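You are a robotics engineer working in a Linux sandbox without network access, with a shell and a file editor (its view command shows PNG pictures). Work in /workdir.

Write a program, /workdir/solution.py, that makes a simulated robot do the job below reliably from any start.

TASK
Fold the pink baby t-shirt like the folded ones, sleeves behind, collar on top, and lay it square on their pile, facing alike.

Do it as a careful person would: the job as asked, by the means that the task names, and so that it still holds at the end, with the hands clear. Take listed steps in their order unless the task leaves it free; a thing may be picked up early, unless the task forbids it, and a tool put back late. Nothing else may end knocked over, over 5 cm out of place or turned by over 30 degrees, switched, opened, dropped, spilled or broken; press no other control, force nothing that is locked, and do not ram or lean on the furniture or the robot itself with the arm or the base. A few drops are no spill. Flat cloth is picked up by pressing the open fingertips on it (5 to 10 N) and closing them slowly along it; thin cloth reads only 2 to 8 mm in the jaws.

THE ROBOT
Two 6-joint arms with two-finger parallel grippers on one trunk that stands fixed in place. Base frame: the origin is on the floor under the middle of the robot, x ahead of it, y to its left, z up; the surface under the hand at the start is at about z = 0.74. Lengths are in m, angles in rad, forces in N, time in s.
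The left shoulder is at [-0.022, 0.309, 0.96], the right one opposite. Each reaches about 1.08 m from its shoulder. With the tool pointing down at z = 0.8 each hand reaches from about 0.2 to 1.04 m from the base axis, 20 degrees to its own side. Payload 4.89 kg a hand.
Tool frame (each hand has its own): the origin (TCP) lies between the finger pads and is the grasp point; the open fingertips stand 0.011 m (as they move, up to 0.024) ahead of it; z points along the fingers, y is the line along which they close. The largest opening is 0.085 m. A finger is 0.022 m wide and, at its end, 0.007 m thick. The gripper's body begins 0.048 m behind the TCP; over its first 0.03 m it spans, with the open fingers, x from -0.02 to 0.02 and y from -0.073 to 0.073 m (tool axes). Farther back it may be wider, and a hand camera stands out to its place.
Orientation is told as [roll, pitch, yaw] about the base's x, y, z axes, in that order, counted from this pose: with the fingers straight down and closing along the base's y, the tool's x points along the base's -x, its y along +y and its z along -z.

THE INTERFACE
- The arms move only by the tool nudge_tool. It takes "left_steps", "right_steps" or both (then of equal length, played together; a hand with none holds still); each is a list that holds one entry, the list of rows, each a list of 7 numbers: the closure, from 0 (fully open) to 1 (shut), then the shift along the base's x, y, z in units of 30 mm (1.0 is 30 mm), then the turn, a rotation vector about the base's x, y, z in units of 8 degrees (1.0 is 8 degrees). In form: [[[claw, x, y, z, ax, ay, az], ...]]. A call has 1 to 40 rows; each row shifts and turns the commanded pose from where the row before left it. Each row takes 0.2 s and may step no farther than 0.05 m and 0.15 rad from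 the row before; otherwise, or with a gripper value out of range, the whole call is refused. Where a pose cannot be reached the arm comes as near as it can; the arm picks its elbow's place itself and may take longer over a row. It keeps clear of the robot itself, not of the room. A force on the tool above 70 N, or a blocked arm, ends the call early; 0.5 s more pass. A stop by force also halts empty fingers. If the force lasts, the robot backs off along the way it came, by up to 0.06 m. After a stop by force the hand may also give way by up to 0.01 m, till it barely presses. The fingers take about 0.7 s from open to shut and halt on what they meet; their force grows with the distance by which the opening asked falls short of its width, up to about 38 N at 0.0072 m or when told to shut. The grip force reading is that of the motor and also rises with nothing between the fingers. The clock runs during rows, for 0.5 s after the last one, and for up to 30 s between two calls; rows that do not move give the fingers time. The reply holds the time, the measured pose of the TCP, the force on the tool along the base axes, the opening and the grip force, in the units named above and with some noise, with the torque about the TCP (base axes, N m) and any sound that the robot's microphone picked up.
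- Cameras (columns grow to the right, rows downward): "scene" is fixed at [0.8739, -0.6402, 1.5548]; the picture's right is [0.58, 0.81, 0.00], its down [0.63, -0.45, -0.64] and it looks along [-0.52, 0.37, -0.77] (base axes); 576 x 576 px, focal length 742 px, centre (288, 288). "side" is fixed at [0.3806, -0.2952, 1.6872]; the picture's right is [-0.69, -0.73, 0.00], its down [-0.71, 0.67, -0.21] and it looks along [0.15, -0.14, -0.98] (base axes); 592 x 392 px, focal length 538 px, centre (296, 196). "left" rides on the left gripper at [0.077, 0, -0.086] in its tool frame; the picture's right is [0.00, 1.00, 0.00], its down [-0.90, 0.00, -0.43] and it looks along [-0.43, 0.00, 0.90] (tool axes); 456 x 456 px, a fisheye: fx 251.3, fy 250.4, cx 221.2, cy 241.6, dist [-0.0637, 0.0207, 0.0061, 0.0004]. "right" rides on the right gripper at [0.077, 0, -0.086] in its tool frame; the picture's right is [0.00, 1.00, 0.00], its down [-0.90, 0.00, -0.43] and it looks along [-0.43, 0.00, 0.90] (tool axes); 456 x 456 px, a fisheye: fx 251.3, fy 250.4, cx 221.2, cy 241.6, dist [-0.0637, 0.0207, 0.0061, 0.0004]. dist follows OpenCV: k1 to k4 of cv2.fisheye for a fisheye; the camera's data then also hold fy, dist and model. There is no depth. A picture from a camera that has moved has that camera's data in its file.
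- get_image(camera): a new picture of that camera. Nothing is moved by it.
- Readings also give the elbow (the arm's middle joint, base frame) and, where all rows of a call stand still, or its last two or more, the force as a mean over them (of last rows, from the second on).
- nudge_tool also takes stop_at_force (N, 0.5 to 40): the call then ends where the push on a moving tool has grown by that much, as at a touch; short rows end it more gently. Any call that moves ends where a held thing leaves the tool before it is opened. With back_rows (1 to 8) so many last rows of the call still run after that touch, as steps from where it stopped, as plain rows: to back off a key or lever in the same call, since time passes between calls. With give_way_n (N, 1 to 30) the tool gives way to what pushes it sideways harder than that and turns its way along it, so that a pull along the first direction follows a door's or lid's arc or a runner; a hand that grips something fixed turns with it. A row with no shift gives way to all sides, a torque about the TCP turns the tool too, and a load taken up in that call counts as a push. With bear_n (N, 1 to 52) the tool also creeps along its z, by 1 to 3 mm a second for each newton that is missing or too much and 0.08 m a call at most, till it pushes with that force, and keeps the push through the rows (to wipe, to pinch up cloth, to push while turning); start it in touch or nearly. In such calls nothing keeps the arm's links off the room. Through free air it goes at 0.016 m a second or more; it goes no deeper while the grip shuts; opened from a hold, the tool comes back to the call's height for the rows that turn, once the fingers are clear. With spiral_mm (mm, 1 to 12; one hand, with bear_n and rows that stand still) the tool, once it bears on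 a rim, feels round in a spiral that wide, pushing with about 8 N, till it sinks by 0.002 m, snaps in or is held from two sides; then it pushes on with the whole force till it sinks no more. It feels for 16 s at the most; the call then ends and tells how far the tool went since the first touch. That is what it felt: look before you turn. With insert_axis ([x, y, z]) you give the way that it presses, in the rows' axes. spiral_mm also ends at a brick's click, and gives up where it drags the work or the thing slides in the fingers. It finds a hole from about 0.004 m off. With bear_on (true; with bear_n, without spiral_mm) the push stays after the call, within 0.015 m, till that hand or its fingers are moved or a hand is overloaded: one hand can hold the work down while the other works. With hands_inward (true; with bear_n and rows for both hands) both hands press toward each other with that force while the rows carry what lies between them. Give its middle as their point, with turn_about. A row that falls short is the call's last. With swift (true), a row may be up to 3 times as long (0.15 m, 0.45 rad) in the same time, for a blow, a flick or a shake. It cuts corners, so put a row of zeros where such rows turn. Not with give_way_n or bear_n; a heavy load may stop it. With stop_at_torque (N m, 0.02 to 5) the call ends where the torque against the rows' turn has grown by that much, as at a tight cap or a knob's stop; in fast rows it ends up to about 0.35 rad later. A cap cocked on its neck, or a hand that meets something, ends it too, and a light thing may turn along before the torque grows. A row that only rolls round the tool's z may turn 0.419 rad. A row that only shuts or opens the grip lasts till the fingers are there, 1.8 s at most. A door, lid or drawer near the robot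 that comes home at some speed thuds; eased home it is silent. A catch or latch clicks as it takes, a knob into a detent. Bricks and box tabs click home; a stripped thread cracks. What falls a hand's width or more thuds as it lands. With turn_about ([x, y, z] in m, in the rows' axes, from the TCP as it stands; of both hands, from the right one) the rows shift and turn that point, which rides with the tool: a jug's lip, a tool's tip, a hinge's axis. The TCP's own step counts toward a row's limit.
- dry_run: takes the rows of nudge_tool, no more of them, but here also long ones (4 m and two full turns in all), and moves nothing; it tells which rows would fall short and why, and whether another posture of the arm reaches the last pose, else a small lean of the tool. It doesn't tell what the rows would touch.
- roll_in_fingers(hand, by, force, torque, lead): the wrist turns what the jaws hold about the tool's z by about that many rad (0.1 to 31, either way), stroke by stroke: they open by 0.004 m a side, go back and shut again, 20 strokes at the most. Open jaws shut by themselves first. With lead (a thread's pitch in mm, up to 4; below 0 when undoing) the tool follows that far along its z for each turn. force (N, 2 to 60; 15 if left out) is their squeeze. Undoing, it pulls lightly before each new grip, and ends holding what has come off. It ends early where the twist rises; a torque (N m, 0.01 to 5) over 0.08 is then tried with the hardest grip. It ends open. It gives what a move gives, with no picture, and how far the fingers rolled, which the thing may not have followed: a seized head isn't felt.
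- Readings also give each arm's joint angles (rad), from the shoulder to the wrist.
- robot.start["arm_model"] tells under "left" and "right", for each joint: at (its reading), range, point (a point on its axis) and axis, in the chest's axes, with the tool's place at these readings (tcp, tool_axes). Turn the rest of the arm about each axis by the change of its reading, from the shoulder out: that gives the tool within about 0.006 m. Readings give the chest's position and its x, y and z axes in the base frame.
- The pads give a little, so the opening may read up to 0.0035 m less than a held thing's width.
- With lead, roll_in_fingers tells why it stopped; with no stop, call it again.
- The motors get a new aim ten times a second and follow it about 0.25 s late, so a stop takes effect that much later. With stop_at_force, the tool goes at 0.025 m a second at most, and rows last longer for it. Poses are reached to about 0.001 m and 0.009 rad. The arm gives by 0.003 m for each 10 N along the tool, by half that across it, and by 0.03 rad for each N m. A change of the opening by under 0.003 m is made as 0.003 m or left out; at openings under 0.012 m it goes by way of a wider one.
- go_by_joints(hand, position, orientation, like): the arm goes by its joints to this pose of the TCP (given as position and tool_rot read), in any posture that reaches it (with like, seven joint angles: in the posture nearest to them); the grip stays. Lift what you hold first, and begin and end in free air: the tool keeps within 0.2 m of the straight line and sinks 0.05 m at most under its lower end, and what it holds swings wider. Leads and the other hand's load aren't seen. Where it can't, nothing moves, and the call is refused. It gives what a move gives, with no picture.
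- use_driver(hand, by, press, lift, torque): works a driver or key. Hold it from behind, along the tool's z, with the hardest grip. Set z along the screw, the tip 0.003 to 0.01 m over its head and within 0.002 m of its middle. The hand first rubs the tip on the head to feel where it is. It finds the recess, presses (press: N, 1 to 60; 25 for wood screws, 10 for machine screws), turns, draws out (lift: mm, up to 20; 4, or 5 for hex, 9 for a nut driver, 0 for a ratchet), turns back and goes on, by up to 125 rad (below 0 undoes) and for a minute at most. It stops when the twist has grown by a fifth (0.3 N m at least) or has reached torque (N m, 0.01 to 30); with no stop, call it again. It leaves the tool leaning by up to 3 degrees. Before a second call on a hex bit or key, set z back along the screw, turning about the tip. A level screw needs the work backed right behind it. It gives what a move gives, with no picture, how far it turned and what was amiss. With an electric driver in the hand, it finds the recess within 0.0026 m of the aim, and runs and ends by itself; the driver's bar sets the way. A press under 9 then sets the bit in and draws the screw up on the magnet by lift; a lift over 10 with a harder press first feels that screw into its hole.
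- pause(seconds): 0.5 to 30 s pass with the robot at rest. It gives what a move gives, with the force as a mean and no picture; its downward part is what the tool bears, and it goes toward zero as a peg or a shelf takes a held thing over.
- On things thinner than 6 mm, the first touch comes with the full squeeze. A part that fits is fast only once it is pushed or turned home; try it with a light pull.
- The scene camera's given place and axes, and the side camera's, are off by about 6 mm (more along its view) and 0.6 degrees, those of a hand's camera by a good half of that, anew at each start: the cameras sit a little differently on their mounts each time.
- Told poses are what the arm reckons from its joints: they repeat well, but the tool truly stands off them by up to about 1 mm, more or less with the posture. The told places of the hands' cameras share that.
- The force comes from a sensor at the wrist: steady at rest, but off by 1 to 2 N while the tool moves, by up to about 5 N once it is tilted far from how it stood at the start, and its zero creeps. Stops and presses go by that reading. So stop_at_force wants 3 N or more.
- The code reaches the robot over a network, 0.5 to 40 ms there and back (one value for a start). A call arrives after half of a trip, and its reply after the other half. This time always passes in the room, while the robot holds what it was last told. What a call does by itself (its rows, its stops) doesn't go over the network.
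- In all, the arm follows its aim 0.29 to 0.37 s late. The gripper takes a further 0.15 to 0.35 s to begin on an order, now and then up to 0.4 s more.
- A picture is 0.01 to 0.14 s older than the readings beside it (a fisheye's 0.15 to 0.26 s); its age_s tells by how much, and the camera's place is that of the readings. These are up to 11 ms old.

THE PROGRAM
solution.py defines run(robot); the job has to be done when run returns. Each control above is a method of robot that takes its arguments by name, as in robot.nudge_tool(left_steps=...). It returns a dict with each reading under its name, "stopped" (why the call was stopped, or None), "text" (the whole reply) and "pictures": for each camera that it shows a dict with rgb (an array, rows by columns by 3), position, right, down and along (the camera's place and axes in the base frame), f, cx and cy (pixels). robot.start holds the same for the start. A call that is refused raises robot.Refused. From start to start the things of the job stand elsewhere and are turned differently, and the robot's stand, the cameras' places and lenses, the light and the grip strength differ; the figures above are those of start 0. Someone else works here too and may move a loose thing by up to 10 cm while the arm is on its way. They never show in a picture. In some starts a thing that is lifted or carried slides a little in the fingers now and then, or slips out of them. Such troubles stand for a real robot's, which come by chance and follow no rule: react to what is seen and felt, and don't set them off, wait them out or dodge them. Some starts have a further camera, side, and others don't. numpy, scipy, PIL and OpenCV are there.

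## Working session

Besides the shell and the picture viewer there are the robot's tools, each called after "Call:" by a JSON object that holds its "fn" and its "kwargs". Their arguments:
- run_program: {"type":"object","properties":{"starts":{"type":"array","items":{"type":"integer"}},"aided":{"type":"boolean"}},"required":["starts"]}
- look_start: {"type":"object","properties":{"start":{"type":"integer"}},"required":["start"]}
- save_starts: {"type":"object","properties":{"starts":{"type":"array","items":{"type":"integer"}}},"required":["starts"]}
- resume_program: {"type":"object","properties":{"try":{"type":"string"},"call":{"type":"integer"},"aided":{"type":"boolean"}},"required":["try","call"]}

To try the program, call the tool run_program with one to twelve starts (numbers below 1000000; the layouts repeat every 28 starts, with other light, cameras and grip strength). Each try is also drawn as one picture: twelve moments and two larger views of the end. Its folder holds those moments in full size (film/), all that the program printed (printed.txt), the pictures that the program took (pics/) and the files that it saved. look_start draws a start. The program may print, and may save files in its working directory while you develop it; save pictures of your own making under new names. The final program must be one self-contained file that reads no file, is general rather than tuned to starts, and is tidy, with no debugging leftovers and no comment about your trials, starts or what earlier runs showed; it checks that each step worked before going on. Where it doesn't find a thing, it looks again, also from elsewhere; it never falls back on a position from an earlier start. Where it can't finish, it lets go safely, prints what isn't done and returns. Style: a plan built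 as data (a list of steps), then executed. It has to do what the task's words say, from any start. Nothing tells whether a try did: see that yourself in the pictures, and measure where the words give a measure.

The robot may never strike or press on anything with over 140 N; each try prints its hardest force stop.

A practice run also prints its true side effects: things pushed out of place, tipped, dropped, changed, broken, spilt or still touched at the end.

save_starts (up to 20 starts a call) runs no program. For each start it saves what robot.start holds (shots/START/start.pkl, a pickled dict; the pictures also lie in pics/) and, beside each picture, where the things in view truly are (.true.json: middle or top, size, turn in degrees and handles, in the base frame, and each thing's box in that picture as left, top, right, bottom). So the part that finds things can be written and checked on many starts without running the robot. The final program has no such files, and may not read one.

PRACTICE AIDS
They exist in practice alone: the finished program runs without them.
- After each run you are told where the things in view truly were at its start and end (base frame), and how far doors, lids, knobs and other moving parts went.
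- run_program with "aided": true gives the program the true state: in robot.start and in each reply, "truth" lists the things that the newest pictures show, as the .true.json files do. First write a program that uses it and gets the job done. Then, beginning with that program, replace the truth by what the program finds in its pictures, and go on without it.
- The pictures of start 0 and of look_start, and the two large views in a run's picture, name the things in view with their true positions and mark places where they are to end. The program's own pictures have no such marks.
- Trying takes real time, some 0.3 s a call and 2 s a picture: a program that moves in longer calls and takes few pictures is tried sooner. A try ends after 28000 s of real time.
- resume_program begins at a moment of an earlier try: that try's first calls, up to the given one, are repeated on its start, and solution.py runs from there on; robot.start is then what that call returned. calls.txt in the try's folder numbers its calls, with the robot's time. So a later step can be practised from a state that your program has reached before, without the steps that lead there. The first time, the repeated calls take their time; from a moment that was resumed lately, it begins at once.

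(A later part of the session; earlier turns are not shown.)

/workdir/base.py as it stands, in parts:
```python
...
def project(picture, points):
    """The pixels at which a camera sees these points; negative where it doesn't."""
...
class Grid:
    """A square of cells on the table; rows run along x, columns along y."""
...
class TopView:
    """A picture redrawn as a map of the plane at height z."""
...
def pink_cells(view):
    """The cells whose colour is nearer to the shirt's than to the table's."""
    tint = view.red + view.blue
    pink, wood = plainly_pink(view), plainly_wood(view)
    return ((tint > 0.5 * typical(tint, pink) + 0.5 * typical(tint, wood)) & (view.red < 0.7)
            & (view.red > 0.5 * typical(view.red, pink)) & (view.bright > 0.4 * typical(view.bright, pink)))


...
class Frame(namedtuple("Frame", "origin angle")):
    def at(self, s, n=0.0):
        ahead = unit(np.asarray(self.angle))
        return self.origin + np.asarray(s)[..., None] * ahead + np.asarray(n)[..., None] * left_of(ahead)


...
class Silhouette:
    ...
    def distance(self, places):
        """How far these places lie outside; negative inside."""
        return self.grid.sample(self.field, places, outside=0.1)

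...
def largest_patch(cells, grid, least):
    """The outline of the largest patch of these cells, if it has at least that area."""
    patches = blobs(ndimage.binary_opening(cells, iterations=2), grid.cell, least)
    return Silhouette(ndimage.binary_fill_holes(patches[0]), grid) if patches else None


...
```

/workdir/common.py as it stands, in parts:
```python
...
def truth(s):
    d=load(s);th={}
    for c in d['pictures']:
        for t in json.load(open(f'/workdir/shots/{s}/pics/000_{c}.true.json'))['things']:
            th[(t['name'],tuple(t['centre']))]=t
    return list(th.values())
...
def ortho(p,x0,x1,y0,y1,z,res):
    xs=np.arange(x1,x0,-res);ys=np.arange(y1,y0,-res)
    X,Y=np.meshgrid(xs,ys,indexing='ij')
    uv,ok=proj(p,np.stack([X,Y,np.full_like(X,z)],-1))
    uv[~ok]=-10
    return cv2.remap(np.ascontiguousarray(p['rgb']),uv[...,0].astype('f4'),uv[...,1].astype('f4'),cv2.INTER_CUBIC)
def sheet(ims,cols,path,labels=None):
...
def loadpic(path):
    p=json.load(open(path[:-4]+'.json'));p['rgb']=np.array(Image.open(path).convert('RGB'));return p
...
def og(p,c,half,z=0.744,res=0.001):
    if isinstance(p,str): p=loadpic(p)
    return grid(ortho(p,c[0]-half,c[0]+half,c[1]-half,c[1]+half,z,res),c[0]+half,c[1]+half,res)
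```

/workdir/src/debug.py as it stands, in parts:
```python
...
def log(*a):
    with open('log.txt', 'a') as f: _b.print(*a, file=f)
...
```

Call:
{"fn": "run_program", "kwargs": {"starts": [6,7,10,22,12,21]}}

```text
start 6: the program ran to its end; ended at 152 s after 69 calls; force stops 0; side effects: none; picture: runs/013_start6/film.png
truly, at the start (base frame, m): pink baby t-shirt middle [0.664, -0.265, 0.76], its own corners (two of the hem, then the upper outer ends) [[0.606, -0.314, 0.741], [0.663, -0.343, 0.744], [0.724, -0.359, 0.741], [0.584, -0.198, 0.743]], the middle of its top edge [0.695, -0.273, 0.741], 28% lying open; folded baby t-shirt middle [0.528, 0.073, 0.79], turned -81.0 degrees; folded baby t-shirt middle [0.533, 0.071, 0.77], turned -80.0 degrees; folded baby t-shirt middle [0.537, 0.078, 0.75], turned -83.0 degrees
truly, at the end (base frame, m): pink baby t-shirt middle [0.505, 0.065, 0.813], its own corners (two of the hem, then the upper outer ends) [[0.567, 0.141, 0.804], [0.579, -0.006, 0.809], [0.562, 0.055, 0.807], [0.544, 0.056, 0.815]], the middle of its top edge [0.583, 0.097, 0.802], 30% lying open; red tape gun middle [0.589, 0.364, 0.769], turned 10.0 degrees; white shipping carton right bottom flap middle [0.488, 0.57, 0.744], turned to -0.0 degrees (shut 90.0, open 0.0); white shipping carton back bottom flap middle [0.484, 0.6, 0.75], turned to 0.0 degrees (shut 90.0, open 0.0); white shipping carton right wall middle [0.57, 0.57, 0.744], turned to 2.0 degrees (shut 90.0, open 0.0); white shipping carton back wall middle [0.57, 0.6, 0.75], turned to 178.0 degrees (shut 90.0, open 0.0); white shipping carton right top flap middle [0.652, 0.57, 0.744], turned to -0.0 degrees (shut 90.0, open 0.0); white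 shipping carton back top flap middle [0.655, 0.6, 0.75], turned to 0.0 degrees (shut 90.0, open 0.0)
truly, parts that move: white shipping carton right bottom flap turns from 90 (shut) to 0 (open) degrees: -0 at the start, -0 to -0 on the way, -0 at the end; white shipping carton back bottom flap turns from 90 (shut) to 0 (open) degrees: 0 at the start, 0 to 0 on the way, 0 at the end; white shipping carton right wall turns from 90 (shut) to 0 (open) degrees: 2 at the start, 2 to 2 on the way, 2 at the end; white shipping carton back wall turns from 90 (shut) to 0 (open) degrees: 178 at the start, 178 to 178 on the way, 178 at the end; white shipping carton right top flap turns from 90 (shut) to 0 (open) degrees: -0 at the start, -0 to -0 on the way, -0 at the end; white shipping carton back top flap turns from 90 (shut) to 0 (open) degrees: 0 at the start, 0 to 0 on the way, 0 at the end

start 7: the program ran to its end; ended at 149 s after 71 calls; force stops 0; side effects: none; picture: runs/013_start7/film.png
truly, at the start (base frame, m): pink baby t-shirt middle [0.805, -0.015, 0.76], its own corners (two of the hem, then the upper outer ends) [[0.73, -0.02, 0.741], [0.758, -0.077, 0.744], [0.797, -0.127, 0.741], [0.782, 0.086, 0.743]], the middle of its top edge [0.826, -0.04, 0.741], 27% lying open
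truly, at the end (base frame, m): pink baby t-shirt middle [0.919, 0.295, 0.811], its own corners (two of the hem, then the upper outer ends) [[1.016, 0.295, 0.771], [0.897, 0.235, 0.808], [0.943, 0.239, 0.81], [1.012, 0.285, 0.807]], the middle of its top edge [0.979, 0.233, 0.802], 33% lying open

start 10: the program ran to its end; ended at 159 s after 71 calls; force stops 0; side effects: none; picture: runs/013_start10/film.png
truly, at the start (base frame, m): pink baby t-shirt middle [0.658, -0.231, 0.76], its own corners (two of the hem, then the upper outer ends) [[0.603, -0.283, 0.741], [0.662, -0.308, 0.744], [0.724, -0.321, 0.741], [0.574, -0.169, 0.743]], the middle of its top edge [0.69, -0.237, 0.741], 27% lying open; folded baby t-shirt middle [0.724, 0.047, 0.79], turned -52.0 degrees; folded baby t-shirt middle [0.729, 0.04, 0.77], turned -51.0 degrees; folded baby t-shirt middle [0.729, 0.048, 0.75], turned -53.0 degrees; red tape gun middle [0.689, 0.314, 0.769], turned 10.0 degrees
truly, at the end (base frame, m): pink baby t-shirt middle [0.714, 0.033, 0.812], its own corners (two of the hem, then the upper outer ends) [[0.727, 0.135, 0.809], [0.811, 0.001, 0.778], [0.776, 0.057, 0.81], [0.748, 0.06, 0.806]], the middle of its top edge [0.773, 0.093, 0.802], 32% lying open; white shipping carton right bottom flap middle [0.588, 0.52, 0.744], turned to -0.0 degrees (shut 90.0, open 0.0); white shipping carton back bottom flap middle [0.584, 0.55, 0.75], turned to 0.0 degrees (shut 90.0, open 0.0); white shipping carton right wall middle [0.67, 0.52, 0.744], turned to 2.0 degrees (shut 90.0, open 0.0); white shipping carton back wall middle [0.67, 0.55, 0.75], turned to 178.0 degrees (shut 90.0, open 0.0); red tape gun middle [0.689, 0.314, 0.769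], turned 10.0 degrees
truly, parts that move: white shipping carton right bottom flap turns from 90 (shut) to 0 (open) degrees: -0 at the start, -0 to -0 on the way, -0 at the end; white shipping carton back bottom flap turns from 90 (shut) to 0 (open) degrees: 0 at the start, 0 to 0 on the way, 0 at the end; white shipping carton right wall turns from 90 (shut) to 0 (open) degrees: 2 at the start, 2 to 2 on the way, 2 at the end; white shipping carton back wall turns from 90 (shut) to 0 (open) degrees: 178 at the start, 178 to 178 on the way, 178 at the end

start 22: the program ran to its end; ended at 165 s after 69 calls; force stops 0; side effects: none; picture: runs/013_start22/film.png
truly, at the start (base frame, m): pink baby t-shirt middle [0.775, -0.029, 0.76], its own corners (two of the hem, then the upper outer ends) [[0.73, -0.089, 0.741], [0.792, -0.104, 0.744], [0.855, -0.106, 0.741], [0.682, 0.019, 0.743]], the middle of its top edge [0.807, -0.028, 0.741], 28% lying open; folded baby t-shirt middle [0.872, 0.314, 0.79], turned -125.0 degrees
truly, at the end (base frame, m): pink baby t-shirt middle [0.857, 0.324, 0.814], its own corners (two of the hem, then the upper outer ends) [[0.952, 0.339, 0.816], [0.877, 0.243, 0.805], [0.899, 0.288, 0.807], [0.914, 0.32, 0.816]], the middle of its top edge [0.919, 0.278, 0.802], 30% lying open

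start 12: the program ran to its end; ended at 152 s after 71 calls; force stops 0; side effects: none; picture: runs/013_start12/film.png
truly, at the start (base frame, m): pink baby t-shirt middle [0.585, -0.295, 0.76], its own corners (two of the hem, then the upper outer ends) [[0.515, -0.324, 0.741], [0.56, -0.368, 0.744], [0.613, -0.403, 0.741], [0.53, -0.207, 0.743]], the middle of its top edge [0.612, -0.312, 0.741], 28% lying open; folded baby t-shirt middle [0.617, -0.096, 0.79], turned -123.0 degrees; folded baby t-shirt middle [0.613, -0.104, 0.77], turned -122.0 degrees; folded baby t-shirt middle [0.621, -0.1, 0.75], turned -125.0 degrees
truly, at the end (base frame, m): pink baby t-shirt middle [0.605, -0.084, 0.815], its own corners (two of the hem, then the upper outer ends) [[0.685, -0.071, 0.819], [0.609, -0.16, 0.806], [0.64, -0.108, 0.823], [0.661, -0.105, 0.807]], the middle of its top edge [0.675, -0.124, 0.802], 32% lying open; white shipping carton back bottom flap middle [0.535, 0.5, 0.75], turned to 0.0 degrees (shut 90.0, open 0.0); white shipping carton right bottom flap middle [0.538, 0.47, 0.744], turned to -0.0 degrees (shut 90.0, open 0.0); white shipping carton right wall middle [0.62, 0.47, 0.744], turned to 2.0 degrees (shut 90.0, open 0.0); white shipping carton back wall middle [0.62, 0.5, 0.75], turned to 178.0 degrees (shut 90.0, open 0.0); red tape gun middle [0.639, 0.264, 0.769], turned 10.0 degrees; white shipping carton right top flap middle [0.702, 0.47, 0.744], turned to -0.0 degrees (shut 90.0, open 0.0); white shipping carton back top flap middle [0.705, 0.5, 0.75], turned to 0.0 degrees (shut 90.0, open 0.0)
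truly, parts that move: white shipping carton right wall turns from 90 (shut) to 0 (open) degrees: 2 at the start, 2 to 2 on the way, 2 at the end; white shipping carton back wall turns from 90 (shut) to 0 (open) degrees: 178 at the start, 178 to 178 on the way, 178 at the end; white shipping carton right top flap turns from 90 (shut) to 0 (open) degrees: -0 at the start, -0 to -0 on the way, -0 at the end; white shipping carton back top flap turns from 90 (shut) to 0 (open) degrees: 0 at the start, 0 to 0 on the way, 0 at the end; white shipping carton back bottom flap turns from 90 (shut) to 0 (open) degrees: 0 at the start, 0 to 0 on the way, 0 at the end; white shipping carton right bottom flap turns from 90 (shut) to 0 (open) degrees: -0 at the start, -0 to -0 on the way, -0 at the end; white shipping carton front bottom flap turns from 90 (shut) to 0 (open) degrees: 0 at the start, 0 to 0 on the way, 0 at the end; white shipping carton left bottom flap turns from 90 (shut) to 0 (open) degrees: 0 at the start, 0 to 0 on the way, 0 at the end

start 21: the program ran to its end; ended at 162 s after 69 calls; force stops 0; side effects: none; picture: runs/013_start21/film.png
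truly, at the start (base frame, m): pink baby t-shirt middle [0.763, -0.355, 0.76], its own corners (two of the hem, then the upper outer ends) [[0.716, -0.414, 0.741], [0.777, -0.431, 0.744], [0.841, -0.435, 0.741], [0.672, -0.305, 0.743]], the middle of its top edge [0.795, -0.356, 0.741], 28% lying open; folded baby t-shirt middle [0.76, -0.039, 0.79], turned -85.0 degrees; folded baby t-shirt middle [0.764, -0.043, 0.77], turned -84.0 degrees
truly, at the end (base frame, m): pink baby t-shirt middle [0.578, -0.331, 0.768], its own corners (two of the hem, then the upper outer ends) [[0.531, -0.402, 0.742], [0.62, -0.442, 0.742], [0.549, -0.301, 0.741], [0.595, -0.349, 0.741]], the middle of its top edge [0.567, -0.242, 0.742], 30% lying open; white shipping carton back bottom flap middle [0.584, 0.5, 0.75], turned to 0.0 degrees (shut 90.0, open 0.0); white shipping carton right bottom flap middle [0.588, 0.47, 0.744], turned to -0.0 degrees (shut 90.0, open 0.0); white shipping carton right wall middle [0.67, 0.47, 0.744], turned to 2.0 degrees (shut 90.0, open 0.0); white shipping carton back wall middle [0.67, 0.5, 0.75], turned to 178.0 degrees (shut 90.0, open 0.0); white shipping carton front bottom flap middle [0.584, 0.64, 0.741], turned to 0.0 degrees (shut 90.0, open 0.0); folded baby t-shirt middle [0.76, -0.039, 0.79], turned -85.0 degrees; white shipping carton left bottom flap middle [0.588, 0.67, 0.747], turned to 0.0 degrees (shut 90.0, open 0.0); folded baby t-shirt middle [0.764, -0.043, 0.77], turned -84.0 degrees; red tape gun middle [0.689, 0.264, 0.769], turned 10.0 degrees
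truly, parts that move: white shipping carton back bottom flap turns from 90 (shut) to 0 (open) degrees: 0 at the start, 0 to 0 on the way, 0 at the end; white shipping carton right bottom flap turns from 90 (shut) to 0 (open) degrees: -0 at the start, -0 to -0 on the way, -0 at the end; white shipping carton right wall turns from 90 (shut) to 0 (open) degrees: 2 at the start, 2 to 2 on the way, 2 at the end; white shipping carton back wall turns from 90 (shut) to 0 (open) degrees: 178 at the start, 178 to 178 on the way, 178 at the end; white shipping carton left bottom flap turns from 90 (shut) to 0 (open) degrees: 0 at the start, 0 to 0 on the way, 0 at the end; white shipping carton front bottom flap turns from 90 (shut) to 0 (open) degrees: 0 at the start, 0 to 0 on the way, 0 at the end
Not done: the shirt does not lie so that I can fold it in half onto the pile.
```

```bash
cd /workdir && cat > rows.py <<'E'
import sys,glob,re,os
from common import *
run=int(sys.argv[1]);sz=int(sys.argv[2]) if len(sys.argv)>2 else 228
ds=sorted(glob.glob(f'runs/{run:03d}_start*'),key=lambda d:int(d.split('start')[1]))
if len(sys.argv)>3: ds=[d for d in ds if int(d.split('start')[1]) in eval(sys.argv[3])]
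ims=[];lab=[];cols=1600//sz
for d in ds:
    row=[np.array(Image.open(f))[70:-70,70:-70] for f in sorted(glob.glob(d+'/sight*.png'))][1:]
    L=open(d+'/log.txt').read();m=re.findall(r'PILE \[ *(\S+) +(\S+?) *\]',L)
    last=[f for f in sorted(glob.glob(d+'/pics/*_left.png'))][-1]
    c=[float(x) for x in m[-1]]
    row.append(ortho(loadpic(last),c[0]-.15,c[0]+.15,c[1]-.15,c[1]+.15,0.81,0.001))
    row=[cv2.resize(r,(sz,sz),interpolation=cv2.INTER_AREA) for r in row]
    n=-(-len(row)//cols)*cols
    lab+=[d.split('start')[1]]+['']*(n-1);ims+=row+[np.zeros((sz,sz,3),'u1')]*(n-len(row))
sheet(ims,cols,'tmp/a.png',lab)
E
python rows.py 13 290; ls runs/013_start6 runs/013_start6/film; cut -c1-250 runs/013_start6/log.txt | grep -v '   call'; tail -1 runs/013_start6/log.txt | cut -c1-60
```

```text
runs/013_start6:
calls.txt
film
film.png
log.txt
pics
printed.txt
sight01.png
sight02.png
sight03.png
sight04.png
sight05.png
solution.py

runs/013_start6/film:
00_0s.png
01_13s.png
02_24s.png
03_35s.png
04_55s.png
05_67s.png
06_82s.png
07_93s.png
08_106s.png
09_119s.png
10_138s.png
11_152s.png
PILE [0.5259 0.0707] 9.7 0.794 0.002843787190009607
SIGHT 1 centre [ 0.66  -0.269] area 0.0267 white 0.00000
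ROUTE spread it by the cuffs: cost 0.16 own 0.11 target [ 0.522 -0.339] 45 lean pinch [0. 0.] max [9. 0.] end [0. 0.] gap 0.028
   hover left 0.0
   hover right 0.0
SIGHT 2 centre [ 0.6   -0.262] area 0.0671 white 0.00040 hem 4.3 (0.519 -0.359 48)
ROUTE lay it flat by the hem: cost 0.24 own 0.16 target [ 0.521 -0.383] 60 lean pinch [11.  0.] max [11.  0.] end [11.  0.] gap 0.053
   hover left 0.0
   hover right 0.0
SIGHT 3 centre [ 0.606 -0.246] area 0.0918 white 0.00156 hem 4.7 (0.518 -0.391 61) flat 6.4 (0.518 -0.392 61)
ROUTE fold one side behind: cost 0.57 own 0.05 target [ 0.517 -0.374] 60 lean pinch [0. 0.] max [0. 0.] end [0. 0.] gap 0.137
   hover left 0.004
   hover right 0.001
SIGHT 4 centre [ 0.581 -0.22 ] area 0.0720 white 0.00171 hem 16.4 (0.623 -0.074 -103) oL 6.7 (0.528 -0.385 61) oR 26.9 (0.482 -0.362 63)
ROUTE fold the other side behind: cost 0.05 own 0.05 target [ 0.528 -0.385] 61 lean pinch [0. 0.] max [0. 0.] end [0. 0.] gap 0.144
   hover left 0.011
   hover right 0.0
PILE [0.5259 0.071 ] 9.6 0.794 0.0027137525700381957
SIGHT 5 centre [ 0.601 -0.233] area 0.0511 white 0.00158 strip 5.8 (0.519 -0.379 61)
ROUTE fold it in half onto the pile: cost 0.45 own 0.45 target [0.44  0.057] 10 lean pinch [15. 15.] max [15. 15.] end [15. 15.] gap 0.053
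   hover left 0.0
   hover right 0.0
   call 9 rows t=152.2 wall=950 | l [0.42, 0.42, 1.05, -0.00
```

View /workdir/tmp/a.png

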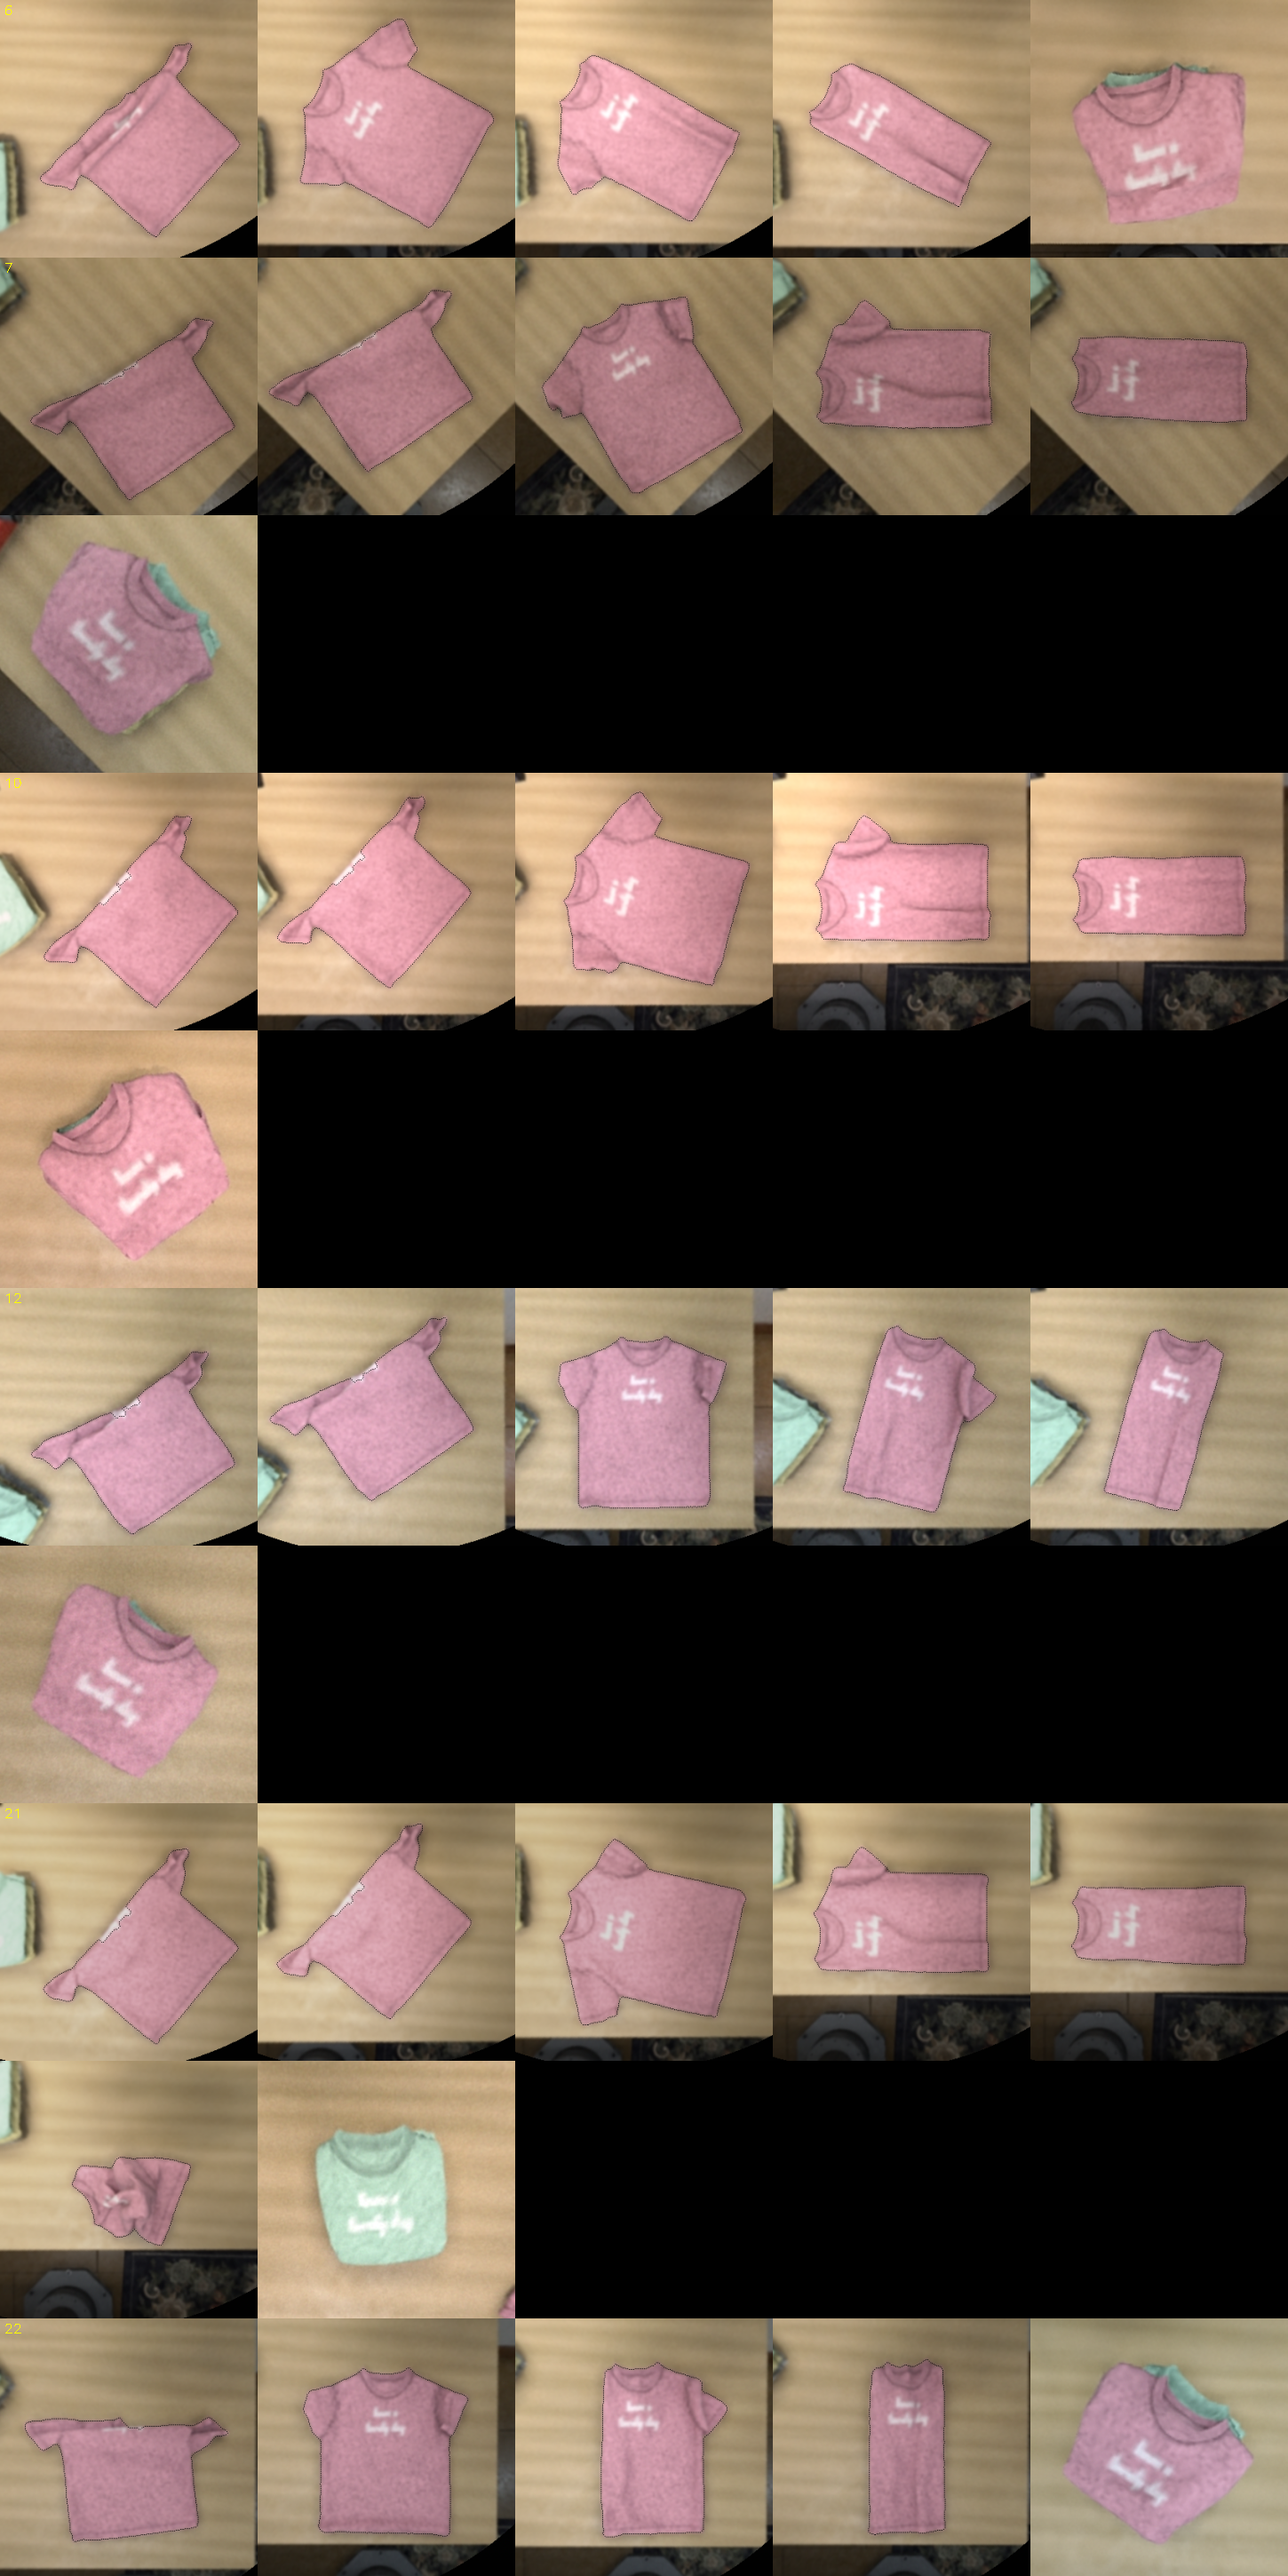

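```bash
cd /workdir && tail -22 runs/013_start21/log.txt | cut -c1-330; echo; tail -9 runs/013_start6/log.txt | cut -c1-260; grep -h 'PILE' runs/013*/log.txt | awk 'NR%2'; grep -c . runs/013*/printed.txt
```

```text
   call 10 rows t=119.8 wall=664 | l [0.558, -0.19, 0.868, -1.565, -0.005, 0.005] F=[0.6, 0.1, -0.3] o=0.0036 | r [0.557, -0.474, 0.868, 1.576, -0.002, 0.005] F=[0.6, -0.1, -0.3] o=0.0036 
   call 9 rows t=122.3 wall=689 | l [0.669, -0.191, 0.747, -1.574, 0.003, -0.006] F=[-0.5, 0.1, 1.7] o=0.004 | r [0.67, -0.474, 0.747, 1.567, -0.002, -0.004] F=[-0.4, -1.1, 0.9] o=0.0036 
   call 1 rows t=123.6 wall=702 | l [0.669, -0.191, 0.746, -1.574, 0.003, -0.006] F=[-0.1, 0.3, 0.0] o=0.03 | r [0.67, -0.474, 0.747, 1.567, -0.002, -0.004] F=[-0.1, -1.2, 0.1] o=0.0296 
   call 2 rows t=124.7 wall=707 | l [0.675, -0.189, 0.82, -1.574, 0.003, 0.003] F=[0.0, -0.1, -0.3] o=0.03 | r [0.674, -0.474, 0.819, 1.574, 0.004, 0.002] F=[-0.3, -0.5, -0.2] o=0.0296 
   call 14 rows t=128.2 wall=710 | l [0.739, -0.03, 1.05, -0.581, -0.006, -0.004] F=[-0.2, -0.3, -0.1] o=0.0852 | r [0.42, -0.42, 1.05, 0.001, -0.0, 0.002] F=[0.8, -0.1, -0.3] o=0.0852 
PILE [ 0.758  -0.0419] 6.3 0.79 0.00300932925220809
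   call 14 rows t=131.7 wall=715 | l [0.42, 0.42, 1.05, 0.0, 0.0, 0.005] F=[-0.1, -0.1, -0.8] o=0.0852 | r [0.64, -0.316, 1.08, 0.177, -0.003, -0.001] F=[-0.6, -0.6, -0.4] o=0.0852 
SIGHT 6 centre [ 0.607 -0.332] area 0.0498 white 0.00214 strip 5.1 (0.604 -0.496 89)
ROUTE fold it in half onto the pile: cost 0.55 own 0.55 target [ 0.672 -0.052] 6 lean pinch [15. 15.] max [18. 15.] end [15. 15.] gap 0.021
   call 18 rows t=136.4 wall=721 | l [0.549, -0.33, 0.81, -0.014, 0.264, -0.006] F=[-0.6, 0.3, 0.4] o=0.0356 | r [0.662, -0.332, 0.81, -0.019, -0.26, 0.003] F=[0.6, 0.1, 0.0] o=0.0356 
   hover left 0.0
   hover right 0.0
   call 3 rows t=137.7 wall=730 | l [0.55, -0.33, 0.746, -0.014, 0.262, -0.006] F=[0.6, 0.3, 1.5] o=0.0356 | r [0.664, -0.331, 0.745, -0.01, -0.26, 0.001] F=[1.3, -0.8, 0.7] o=0.036 
   call 10 rows t=146.8 wall=898 | l [0.551, -0.331, 0.746, -0.013, 0.262, -0.008] F=[-0.6, 1.2, 7.1] o=0.0048 | r [0.664, -0.33, 0.744, -0.009, -0.258, 0.004] F=[-0.1, -0.4, 7.5] o=0.008 
   call 26 rows t=148.2 wall=917 | l [0.549, -0.329, 0.877, -0.012, 0.269, -0.02] F=[-0.2, 1.0, -0.1] o=0.0048 | r [0.663, -0.332, 0.878, -0.009, -0.257, 0.004] F=[0.1, -0.9, 0.0] o=0.0 stopped in row 5 (right hand): the held thing left the tool; the commanded pose is now the measured one
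   TEXT ['stopped in row 5 (right hand): the held thing left the tool; the commanded pose is now the measured one']
the hands did not arrive (stopped in row 5 (right hand): the held thing left the tool; the commanded pose is now the measured one)
   call 1 rows t=150.1 wall=929 | l [0.549, -0.329, 0.878, -0.012, 0.271, -0.02] F=[-0.3, 0.4, 0.9] o=0.0296 | r [0.663, -0.332, 0.878, -0.009, -0.258, 0.003] F=[-0.2, -0.8, 0.0] o=0.03 
   call 38 rows t=158.4 wall=939 | l [0.739, -0.029, 1.05, -0.581, 0.003, -0.002] F=[-0.1, 0.2, -0.3] o=0.0852 | r [0.42, -0.42, 1.049, 0.0, -0.002, 0.0] F=[0.0, 0.1, 0.1] o=0.0852 
PILE [ 0.7583 -0.0424] 6.7 0.79 0.003202772384916898
   call 14 rows t=161.9 wall=944 | l [0.42, 0.419, 1.049, -0.007, -0.004, 0.0] F=[-0.5, -0.5, -0.6] o=0.0852 | r [0.64, -0.316, 1.081, 0.173, 0.003, 0.002] F=[0.0, -0.5, -0.5] o=0.0852 
SIGHT 7 centre [ 0.581 -0.336] area 0.0279 white 0.00021 hem 29.4 (0.648 -0.327 -175)

   hover right 0.0
   call 3 rows t=125.3 wall=627 | l [0.551, -0.207, 0.746, -0.512, 0.231, -0.126] F=[0.8, 1.2, 1.0] o=0.0363 | r [0.649, -0.263, 0.745, 2.629, -0.224, 0.122] F=[-0.7, -0.9, 0.7] o=0.036 
   call 10 rows t=133.7 wall=733 | l [0.551, -0.208, 0.746, -0.511, 0.23, -0.126] F=[-0.3, 1.2, 7.4] o=0.0083 | r [0.649, -0.263, 0.744, 2.627, -0.223, 0.12] F=[-0.2, -1.6, 9.5] o=0.0043 
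   call 21 rows t=138.5 wall=791 | l [0.601, 0.142, 0.999, -1.405, 0.04, -0.252] F=[0.0, -0.2, -1.1] o=0.0043 | r [0.62, 0.029, 1.0, 1.739, -0.039, 0.261] F=[0.2, -1.2, 0.2] o=0.0043 
   call 14 rows t=141.9 wall=887 | l [0.43, 0.114, 0.807, -1.405, 0.044, -0.263] F=[-1.8, 0.5, 4.6] o=0.0043 | r [0.449, 0.001, 0.807, 1.74, -0.043, 0.254] F=[-0.7, -1.5, 5.7] o=0.0043 
   call 1 rows t=144.8 wall=932 | l [0.43, 0.114, 0.809, -1.403, 0.045, -0.263] F=[-1.0, 0.3, -0.1] o=0.029 | r [0.449, 0.001, 0.808, 1.74, -0.044, 0.253] F=[-0.8, -1.5, 1.5] o=0.03 
   call 2 rows t=145.8 wall=941 | l [0.427, 0.112, 0.87, -1.404, 0.043, -0.252] F=[0.2, 0.7, -0.9] o=0.029 | r [0.446, 0.0, 0.87, 1.739, -0.048, 0.261] F=[0.4, -1.2, 0.5] o=0.0304 
   call 17 rows t=149.8 wall=946 | l [0.563, 0.042, 1.043, -0.641, 0.0, 0.0] F=[0.6, 1.0, -0.3] o=0.0851 | r [0.419, -0.42, 1.05, -0.005, -0.005, -0.003] F=[0.7, 0.4, 0.0] o=0.0848 
   call 9 rows t=152.2 wall=950 | l [0.42, 0.42, 1.05, -0.002, -0.0, -0.009] F=[-0.2, 0.3, -0.2] o=0.0851 | r [0.42, -0.421, 1.05, 0.005, -0.0, 0.007] F=[0.0, -0.1, 0.0] o=0.0848 
PILE [0.7285 0.0446] 38.8 0.8 0.0028458947409362736
PILE [ 0.6151 -0.0983] -32.6 0.796 0.0032726750462898054
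PILE [ 0.7582 -0.0422] 6.4 0.79 0.002934211774729192
PILE [ 0.7583 -0.0424] 6.7 0.79 0.003202772384916898
PILE [0.8701 0.3165] -35.0 0.792 0.0031240516370162367
PILE [0.5259 0.071 ] 9.6 0.794 0.0027137525700381957
PILE [0.9203 0.2748] -45.3 0.792 0.0029709433699026703
runs/013_start10/printed.txt:0
runs/013_start12/printed.txt:0
runs/013_start21/printed.txt:1
runs/013_start22/printed.txt:0
runs/013_start6/printed.txt:0
runs/013_start7/printed.txt:0
```

```bash
cd /workdir && cat > ends.py <<'E'
import sys,glob,re,os
from common import *
from base import *
run=int(sys.argv[1])
ds=sorted(glob.glob(f'runs/{run:03d}_start*'),key=lambda d:int(d.split('start')[1]))
ims=[];lab=[];sc=[]
for d in ds:
    s=int(d.split('start')[1])
    T=[t for t in truth(s%28) if 'folded' in t['name']]
    t=max(T,key=lambda t:t['centre'][2]) if T else dict(centre=[.914,.274,.79],yaw=-135)
    F=Frame(np.array(t['centre'][:2]),np.radians(t['yaw']+90))
    p=loadpic(sorted(glob.glob(d+'/pics/*_left.png'))[-1])
    ss,nn=np.meshgrid(np.arange(.13,-.13,-.001),np.arange(.13,-.13,-.001),indexing='ij')
    P=F.at(ss,nn);uv=project(p,np.dstack([P,np.full(ss.shape,.81)]))
    im=cv2.remap(p['rgb'],uv,None,cv2.INTER_CUBIC)
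    cv2.rectangle(im,(130-81,130-89),(130+81,130+89),(0,0,255),1)
    v=TopView(p,Grid(F.origin,.25,.001),.81);S=largest_patch(pink_cells(v),v.grid,.01)
    if S:
        m=S.distance(P)<0
        if m.any():
            w=lambda a:(lambda x:(int(1000*x.min()),int(1000*x.max())) if len(x) else None)(nn[(abs(ss-a)<.0006)&m])
            print(s,'s',int(1000*ss[m].min()),int(1000*ss[m].max()),'n',int(1000*nn[m].min()),int(1000*nn[m].max()),'n@-.07',w(-.07),'@0',w(0),'@.04',w(.04))
    ims.append(im);lab.append(s)
    f=np.array(Image.open(sorted(glob.glob(d+'/film/*.png'))[-1]).convert('RGB'))
    q=loadpic(d+'/pics/000_scene.png');u=project(q,np.array([*F.origin,.79])).astype(int)
    if f.shape[:2]==q['rgb'].shape[:2]:
        f=np.pad(f,((130,130),(130,130),(0,0)));u=np.clip(u,0,575);sc.append(f[u[1]:u[1]+260,u[0]:u[0]+260])
    else: sc.append(cv2.resize(f,(260,260)))
if len(sys.argv)>2: sheet(ims,6,'tmp/a.png',lab)
else: sheet(ims+[np.zeros_like(ims[0])]*(-len(ims)%6)+sc,6,'tmp/a.png',lab+['']*30)
E
python ends.py 13
```

```text
6 s -109 66 n -107 94 n@-.07 (-86, 71) @0 (-102, 91) @.04 (-106, 88)
7 s -93 86 n -88 125 n@-.07 (-61, 89) @0 (-73, 115) @.04 (-87, 125)
10 s -99 82 n -110 87 n@-.07 (-88, 69) @0 (-107, 82) @.04 (-110, 86)
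12 s -101 73 n -96 105 n@-.07 (-87, 77) @0 (-96, 99) @.04 (-92, 105)
22 s -100 66 n -98 100 n@-.07 (-71, 80) @0 (-95, 97) @.04 (-98, 98)
```

View /workdir/tmp/a.png

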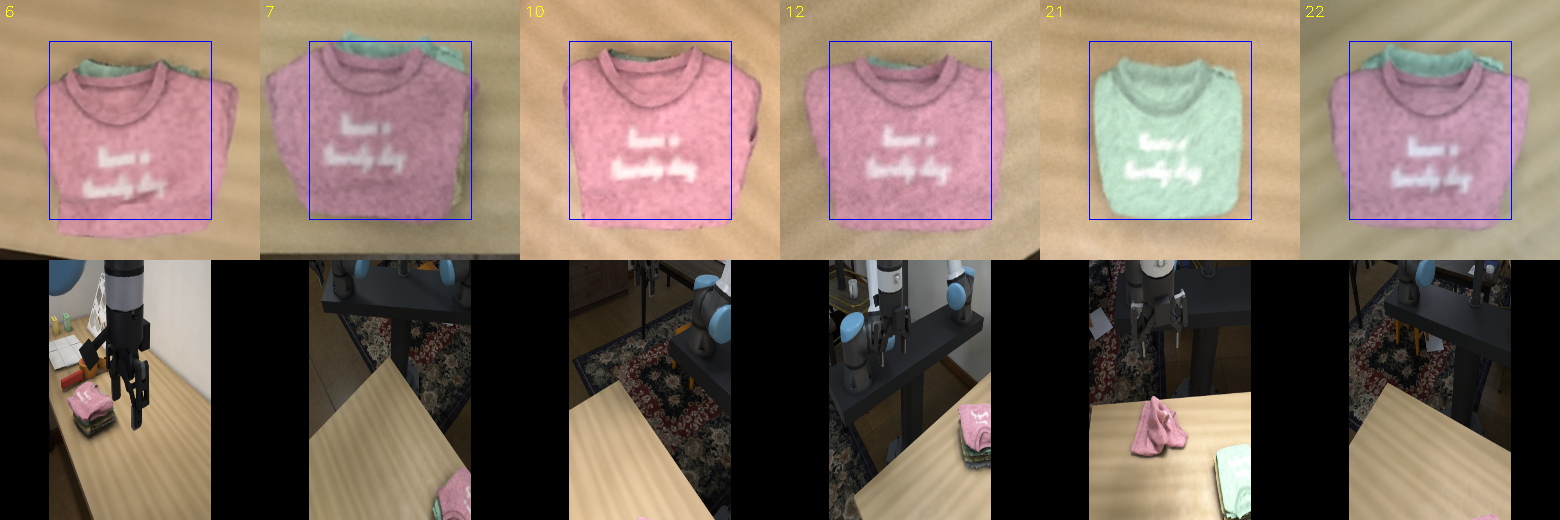

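```bash
cd /workdir && cat > tmp/v7.py <<'E'
from env import *
ims=[]
for s in [6,10,12,22]:
    d=f'runs/013_start{s}'
    p=loadpic(sorted(glob.glob(d+'/pics/*_scene.png'))[-1])
    t=max([t for t in truth(s) if 'folded' in t['name']],key=lambda t:t['centre'][2])
    F=Frame(np.array(t['centre'][:2]),np.radians(t['yaw']+90))
    u=project(p,np.array([*F.at(.08),.9])).astype(int)
    f=np.pad(p['rgb'],((200,200),(200,200),(0,0)));u=np.clip(u,-90,660)+100
    ims.append(cv2.resize(f[u[1]:u[1]+200,u[0]:u[0]+200],(400,400),interpolation=cv2.INTER_CUBIC))
for f in ['010_start9/pics/068_scene','010_start9/pics/069_side','010_start9/pics/071_scene','011_start9/pics/073_scene']:
    p=loadpic('runs/'+f+'.png');c=[.68,-.19,.86] if '071' not in f else [.67,.21,.9]
    if '073' in f: c=[.78,-.19,.77]
    u=project(p,np.array(c)).astype(int)
    f=np.pad(p['rgb'],((200,200),(200,200),(0,0)));u=np.clip(u,-90,660)+100
    ims.append(cv2.resize(f[u[1]:u[1]+200,u[0]:u[0]+200],(400,400),interpolation=cv2.INTER_CUBIC))
sheet(ims,4,'tmp/a.png')
E
python tmp/v7.py
```

```text
(no output)
```

View /workdir/tmp/a.png

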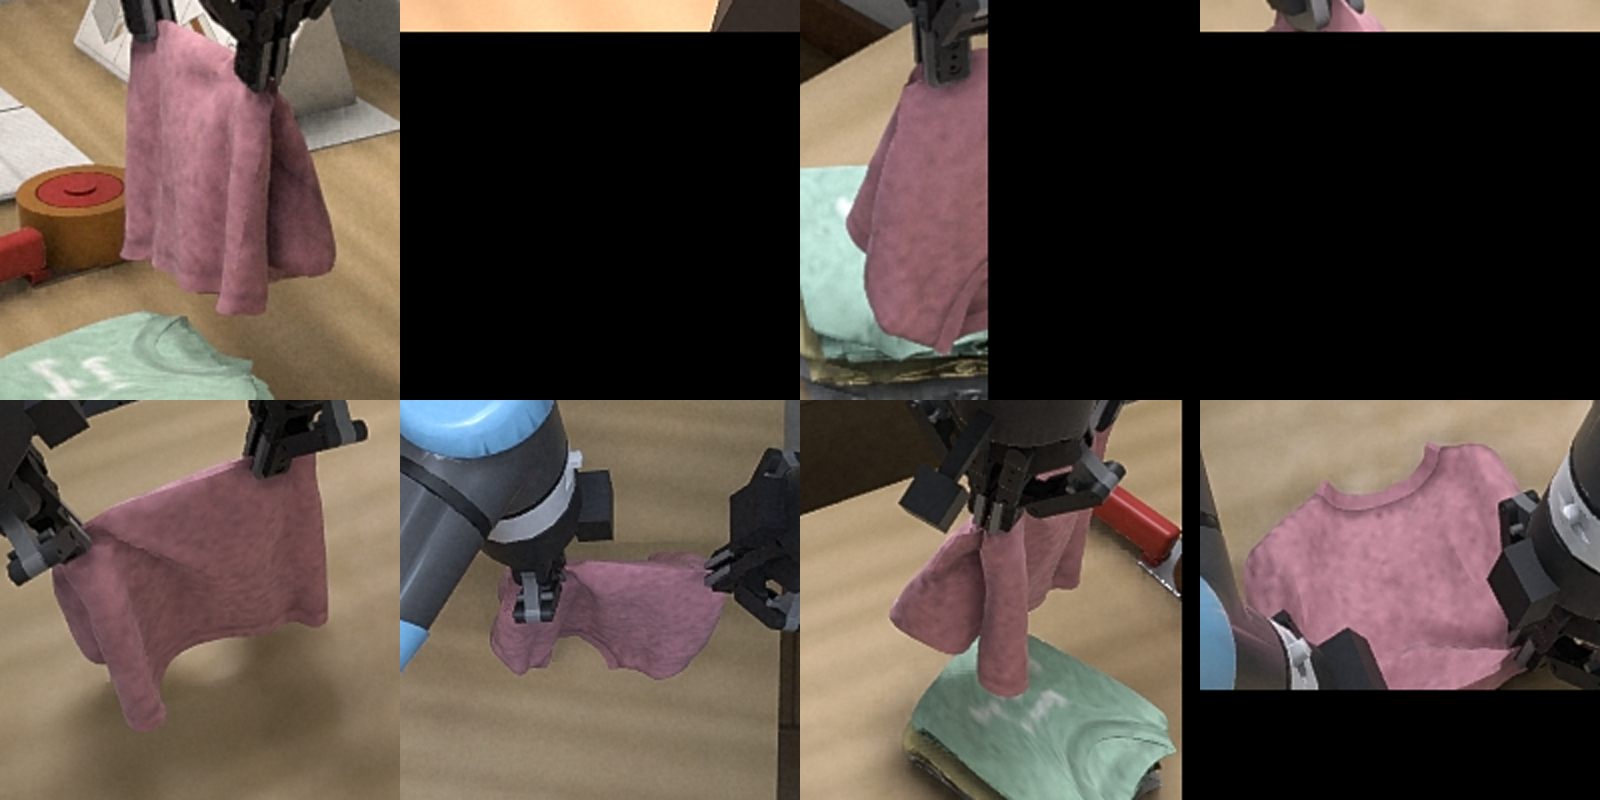

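```bash
cd /workdir && sed -n '/^def run/,$p' runs/008_start9/solution.py | head -40; cat > tmp/v8.py <<'E'
from env import *
ims=[]
for f in ['044_right','053_right','062_right']:
    ims.append(og('runs/008_start9/pics/'+f+'.png',[.67,-.15],.22,.745,.0011))
sheet(ims,4,'tmp/a.png')
E
python tmp/v8.py
```

```text
def run(robot):
    b=B(robot); D=np.radians
    O=np.array([.837,-.131]);a=np.array([-.998,-.061]);n=np.array([-.061,.998]);yaw=.061
    def P(s,t,h): return np.array([*(O+a*s+n*t),0.74+h])
    def pose(s,t,h,lean=0):
        R=Rot.from_rotvec(np.array([*a,0])*lean)*Rot.from_euler('z',yaw)
        return (P(s,t,h)+R.apply([0,0,0.024]),R)
    def fold(s,t0,side,lean,F=0.078):
        r=abs(t0)-F
        p,R=pose(s,t0,0.05); b.path([dict(right=(p,R,0.62)),dict(right=pose(s,t0,0.003),step=0.02)])
        b.go(right=(None,None,1.0),n=5,wait=1,kw=dict(bear_n=6))
        W=[]
        for th in np.linspace(0,np.pi,8)[1:]:
            W.append(dict(right=pose(s,side*(F+r*np.cos(th)),0.004+0.8*r*np.sin(th)+0.006*th/np.pi,-side*lean*th/np.pi)))
        b.path(W,step=0.02);b.pic('scene')
        b.go(right=(None,None,.7),n=2,wait=1)
        b.path([dict(right=pose(s,side*(F-r-0.01),0.06,-side*lean)),dict(right=([0.68,-0.12,0.95],[0,0.3,0]))])
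        b.pic('right')
    fold(0.17,-0.127,-1,D(25))
    fold(0.03,0.127,1,0)
    fold(0.24,0.15,1,D(25))
    b.pic('scene');print(b.shirt())
```

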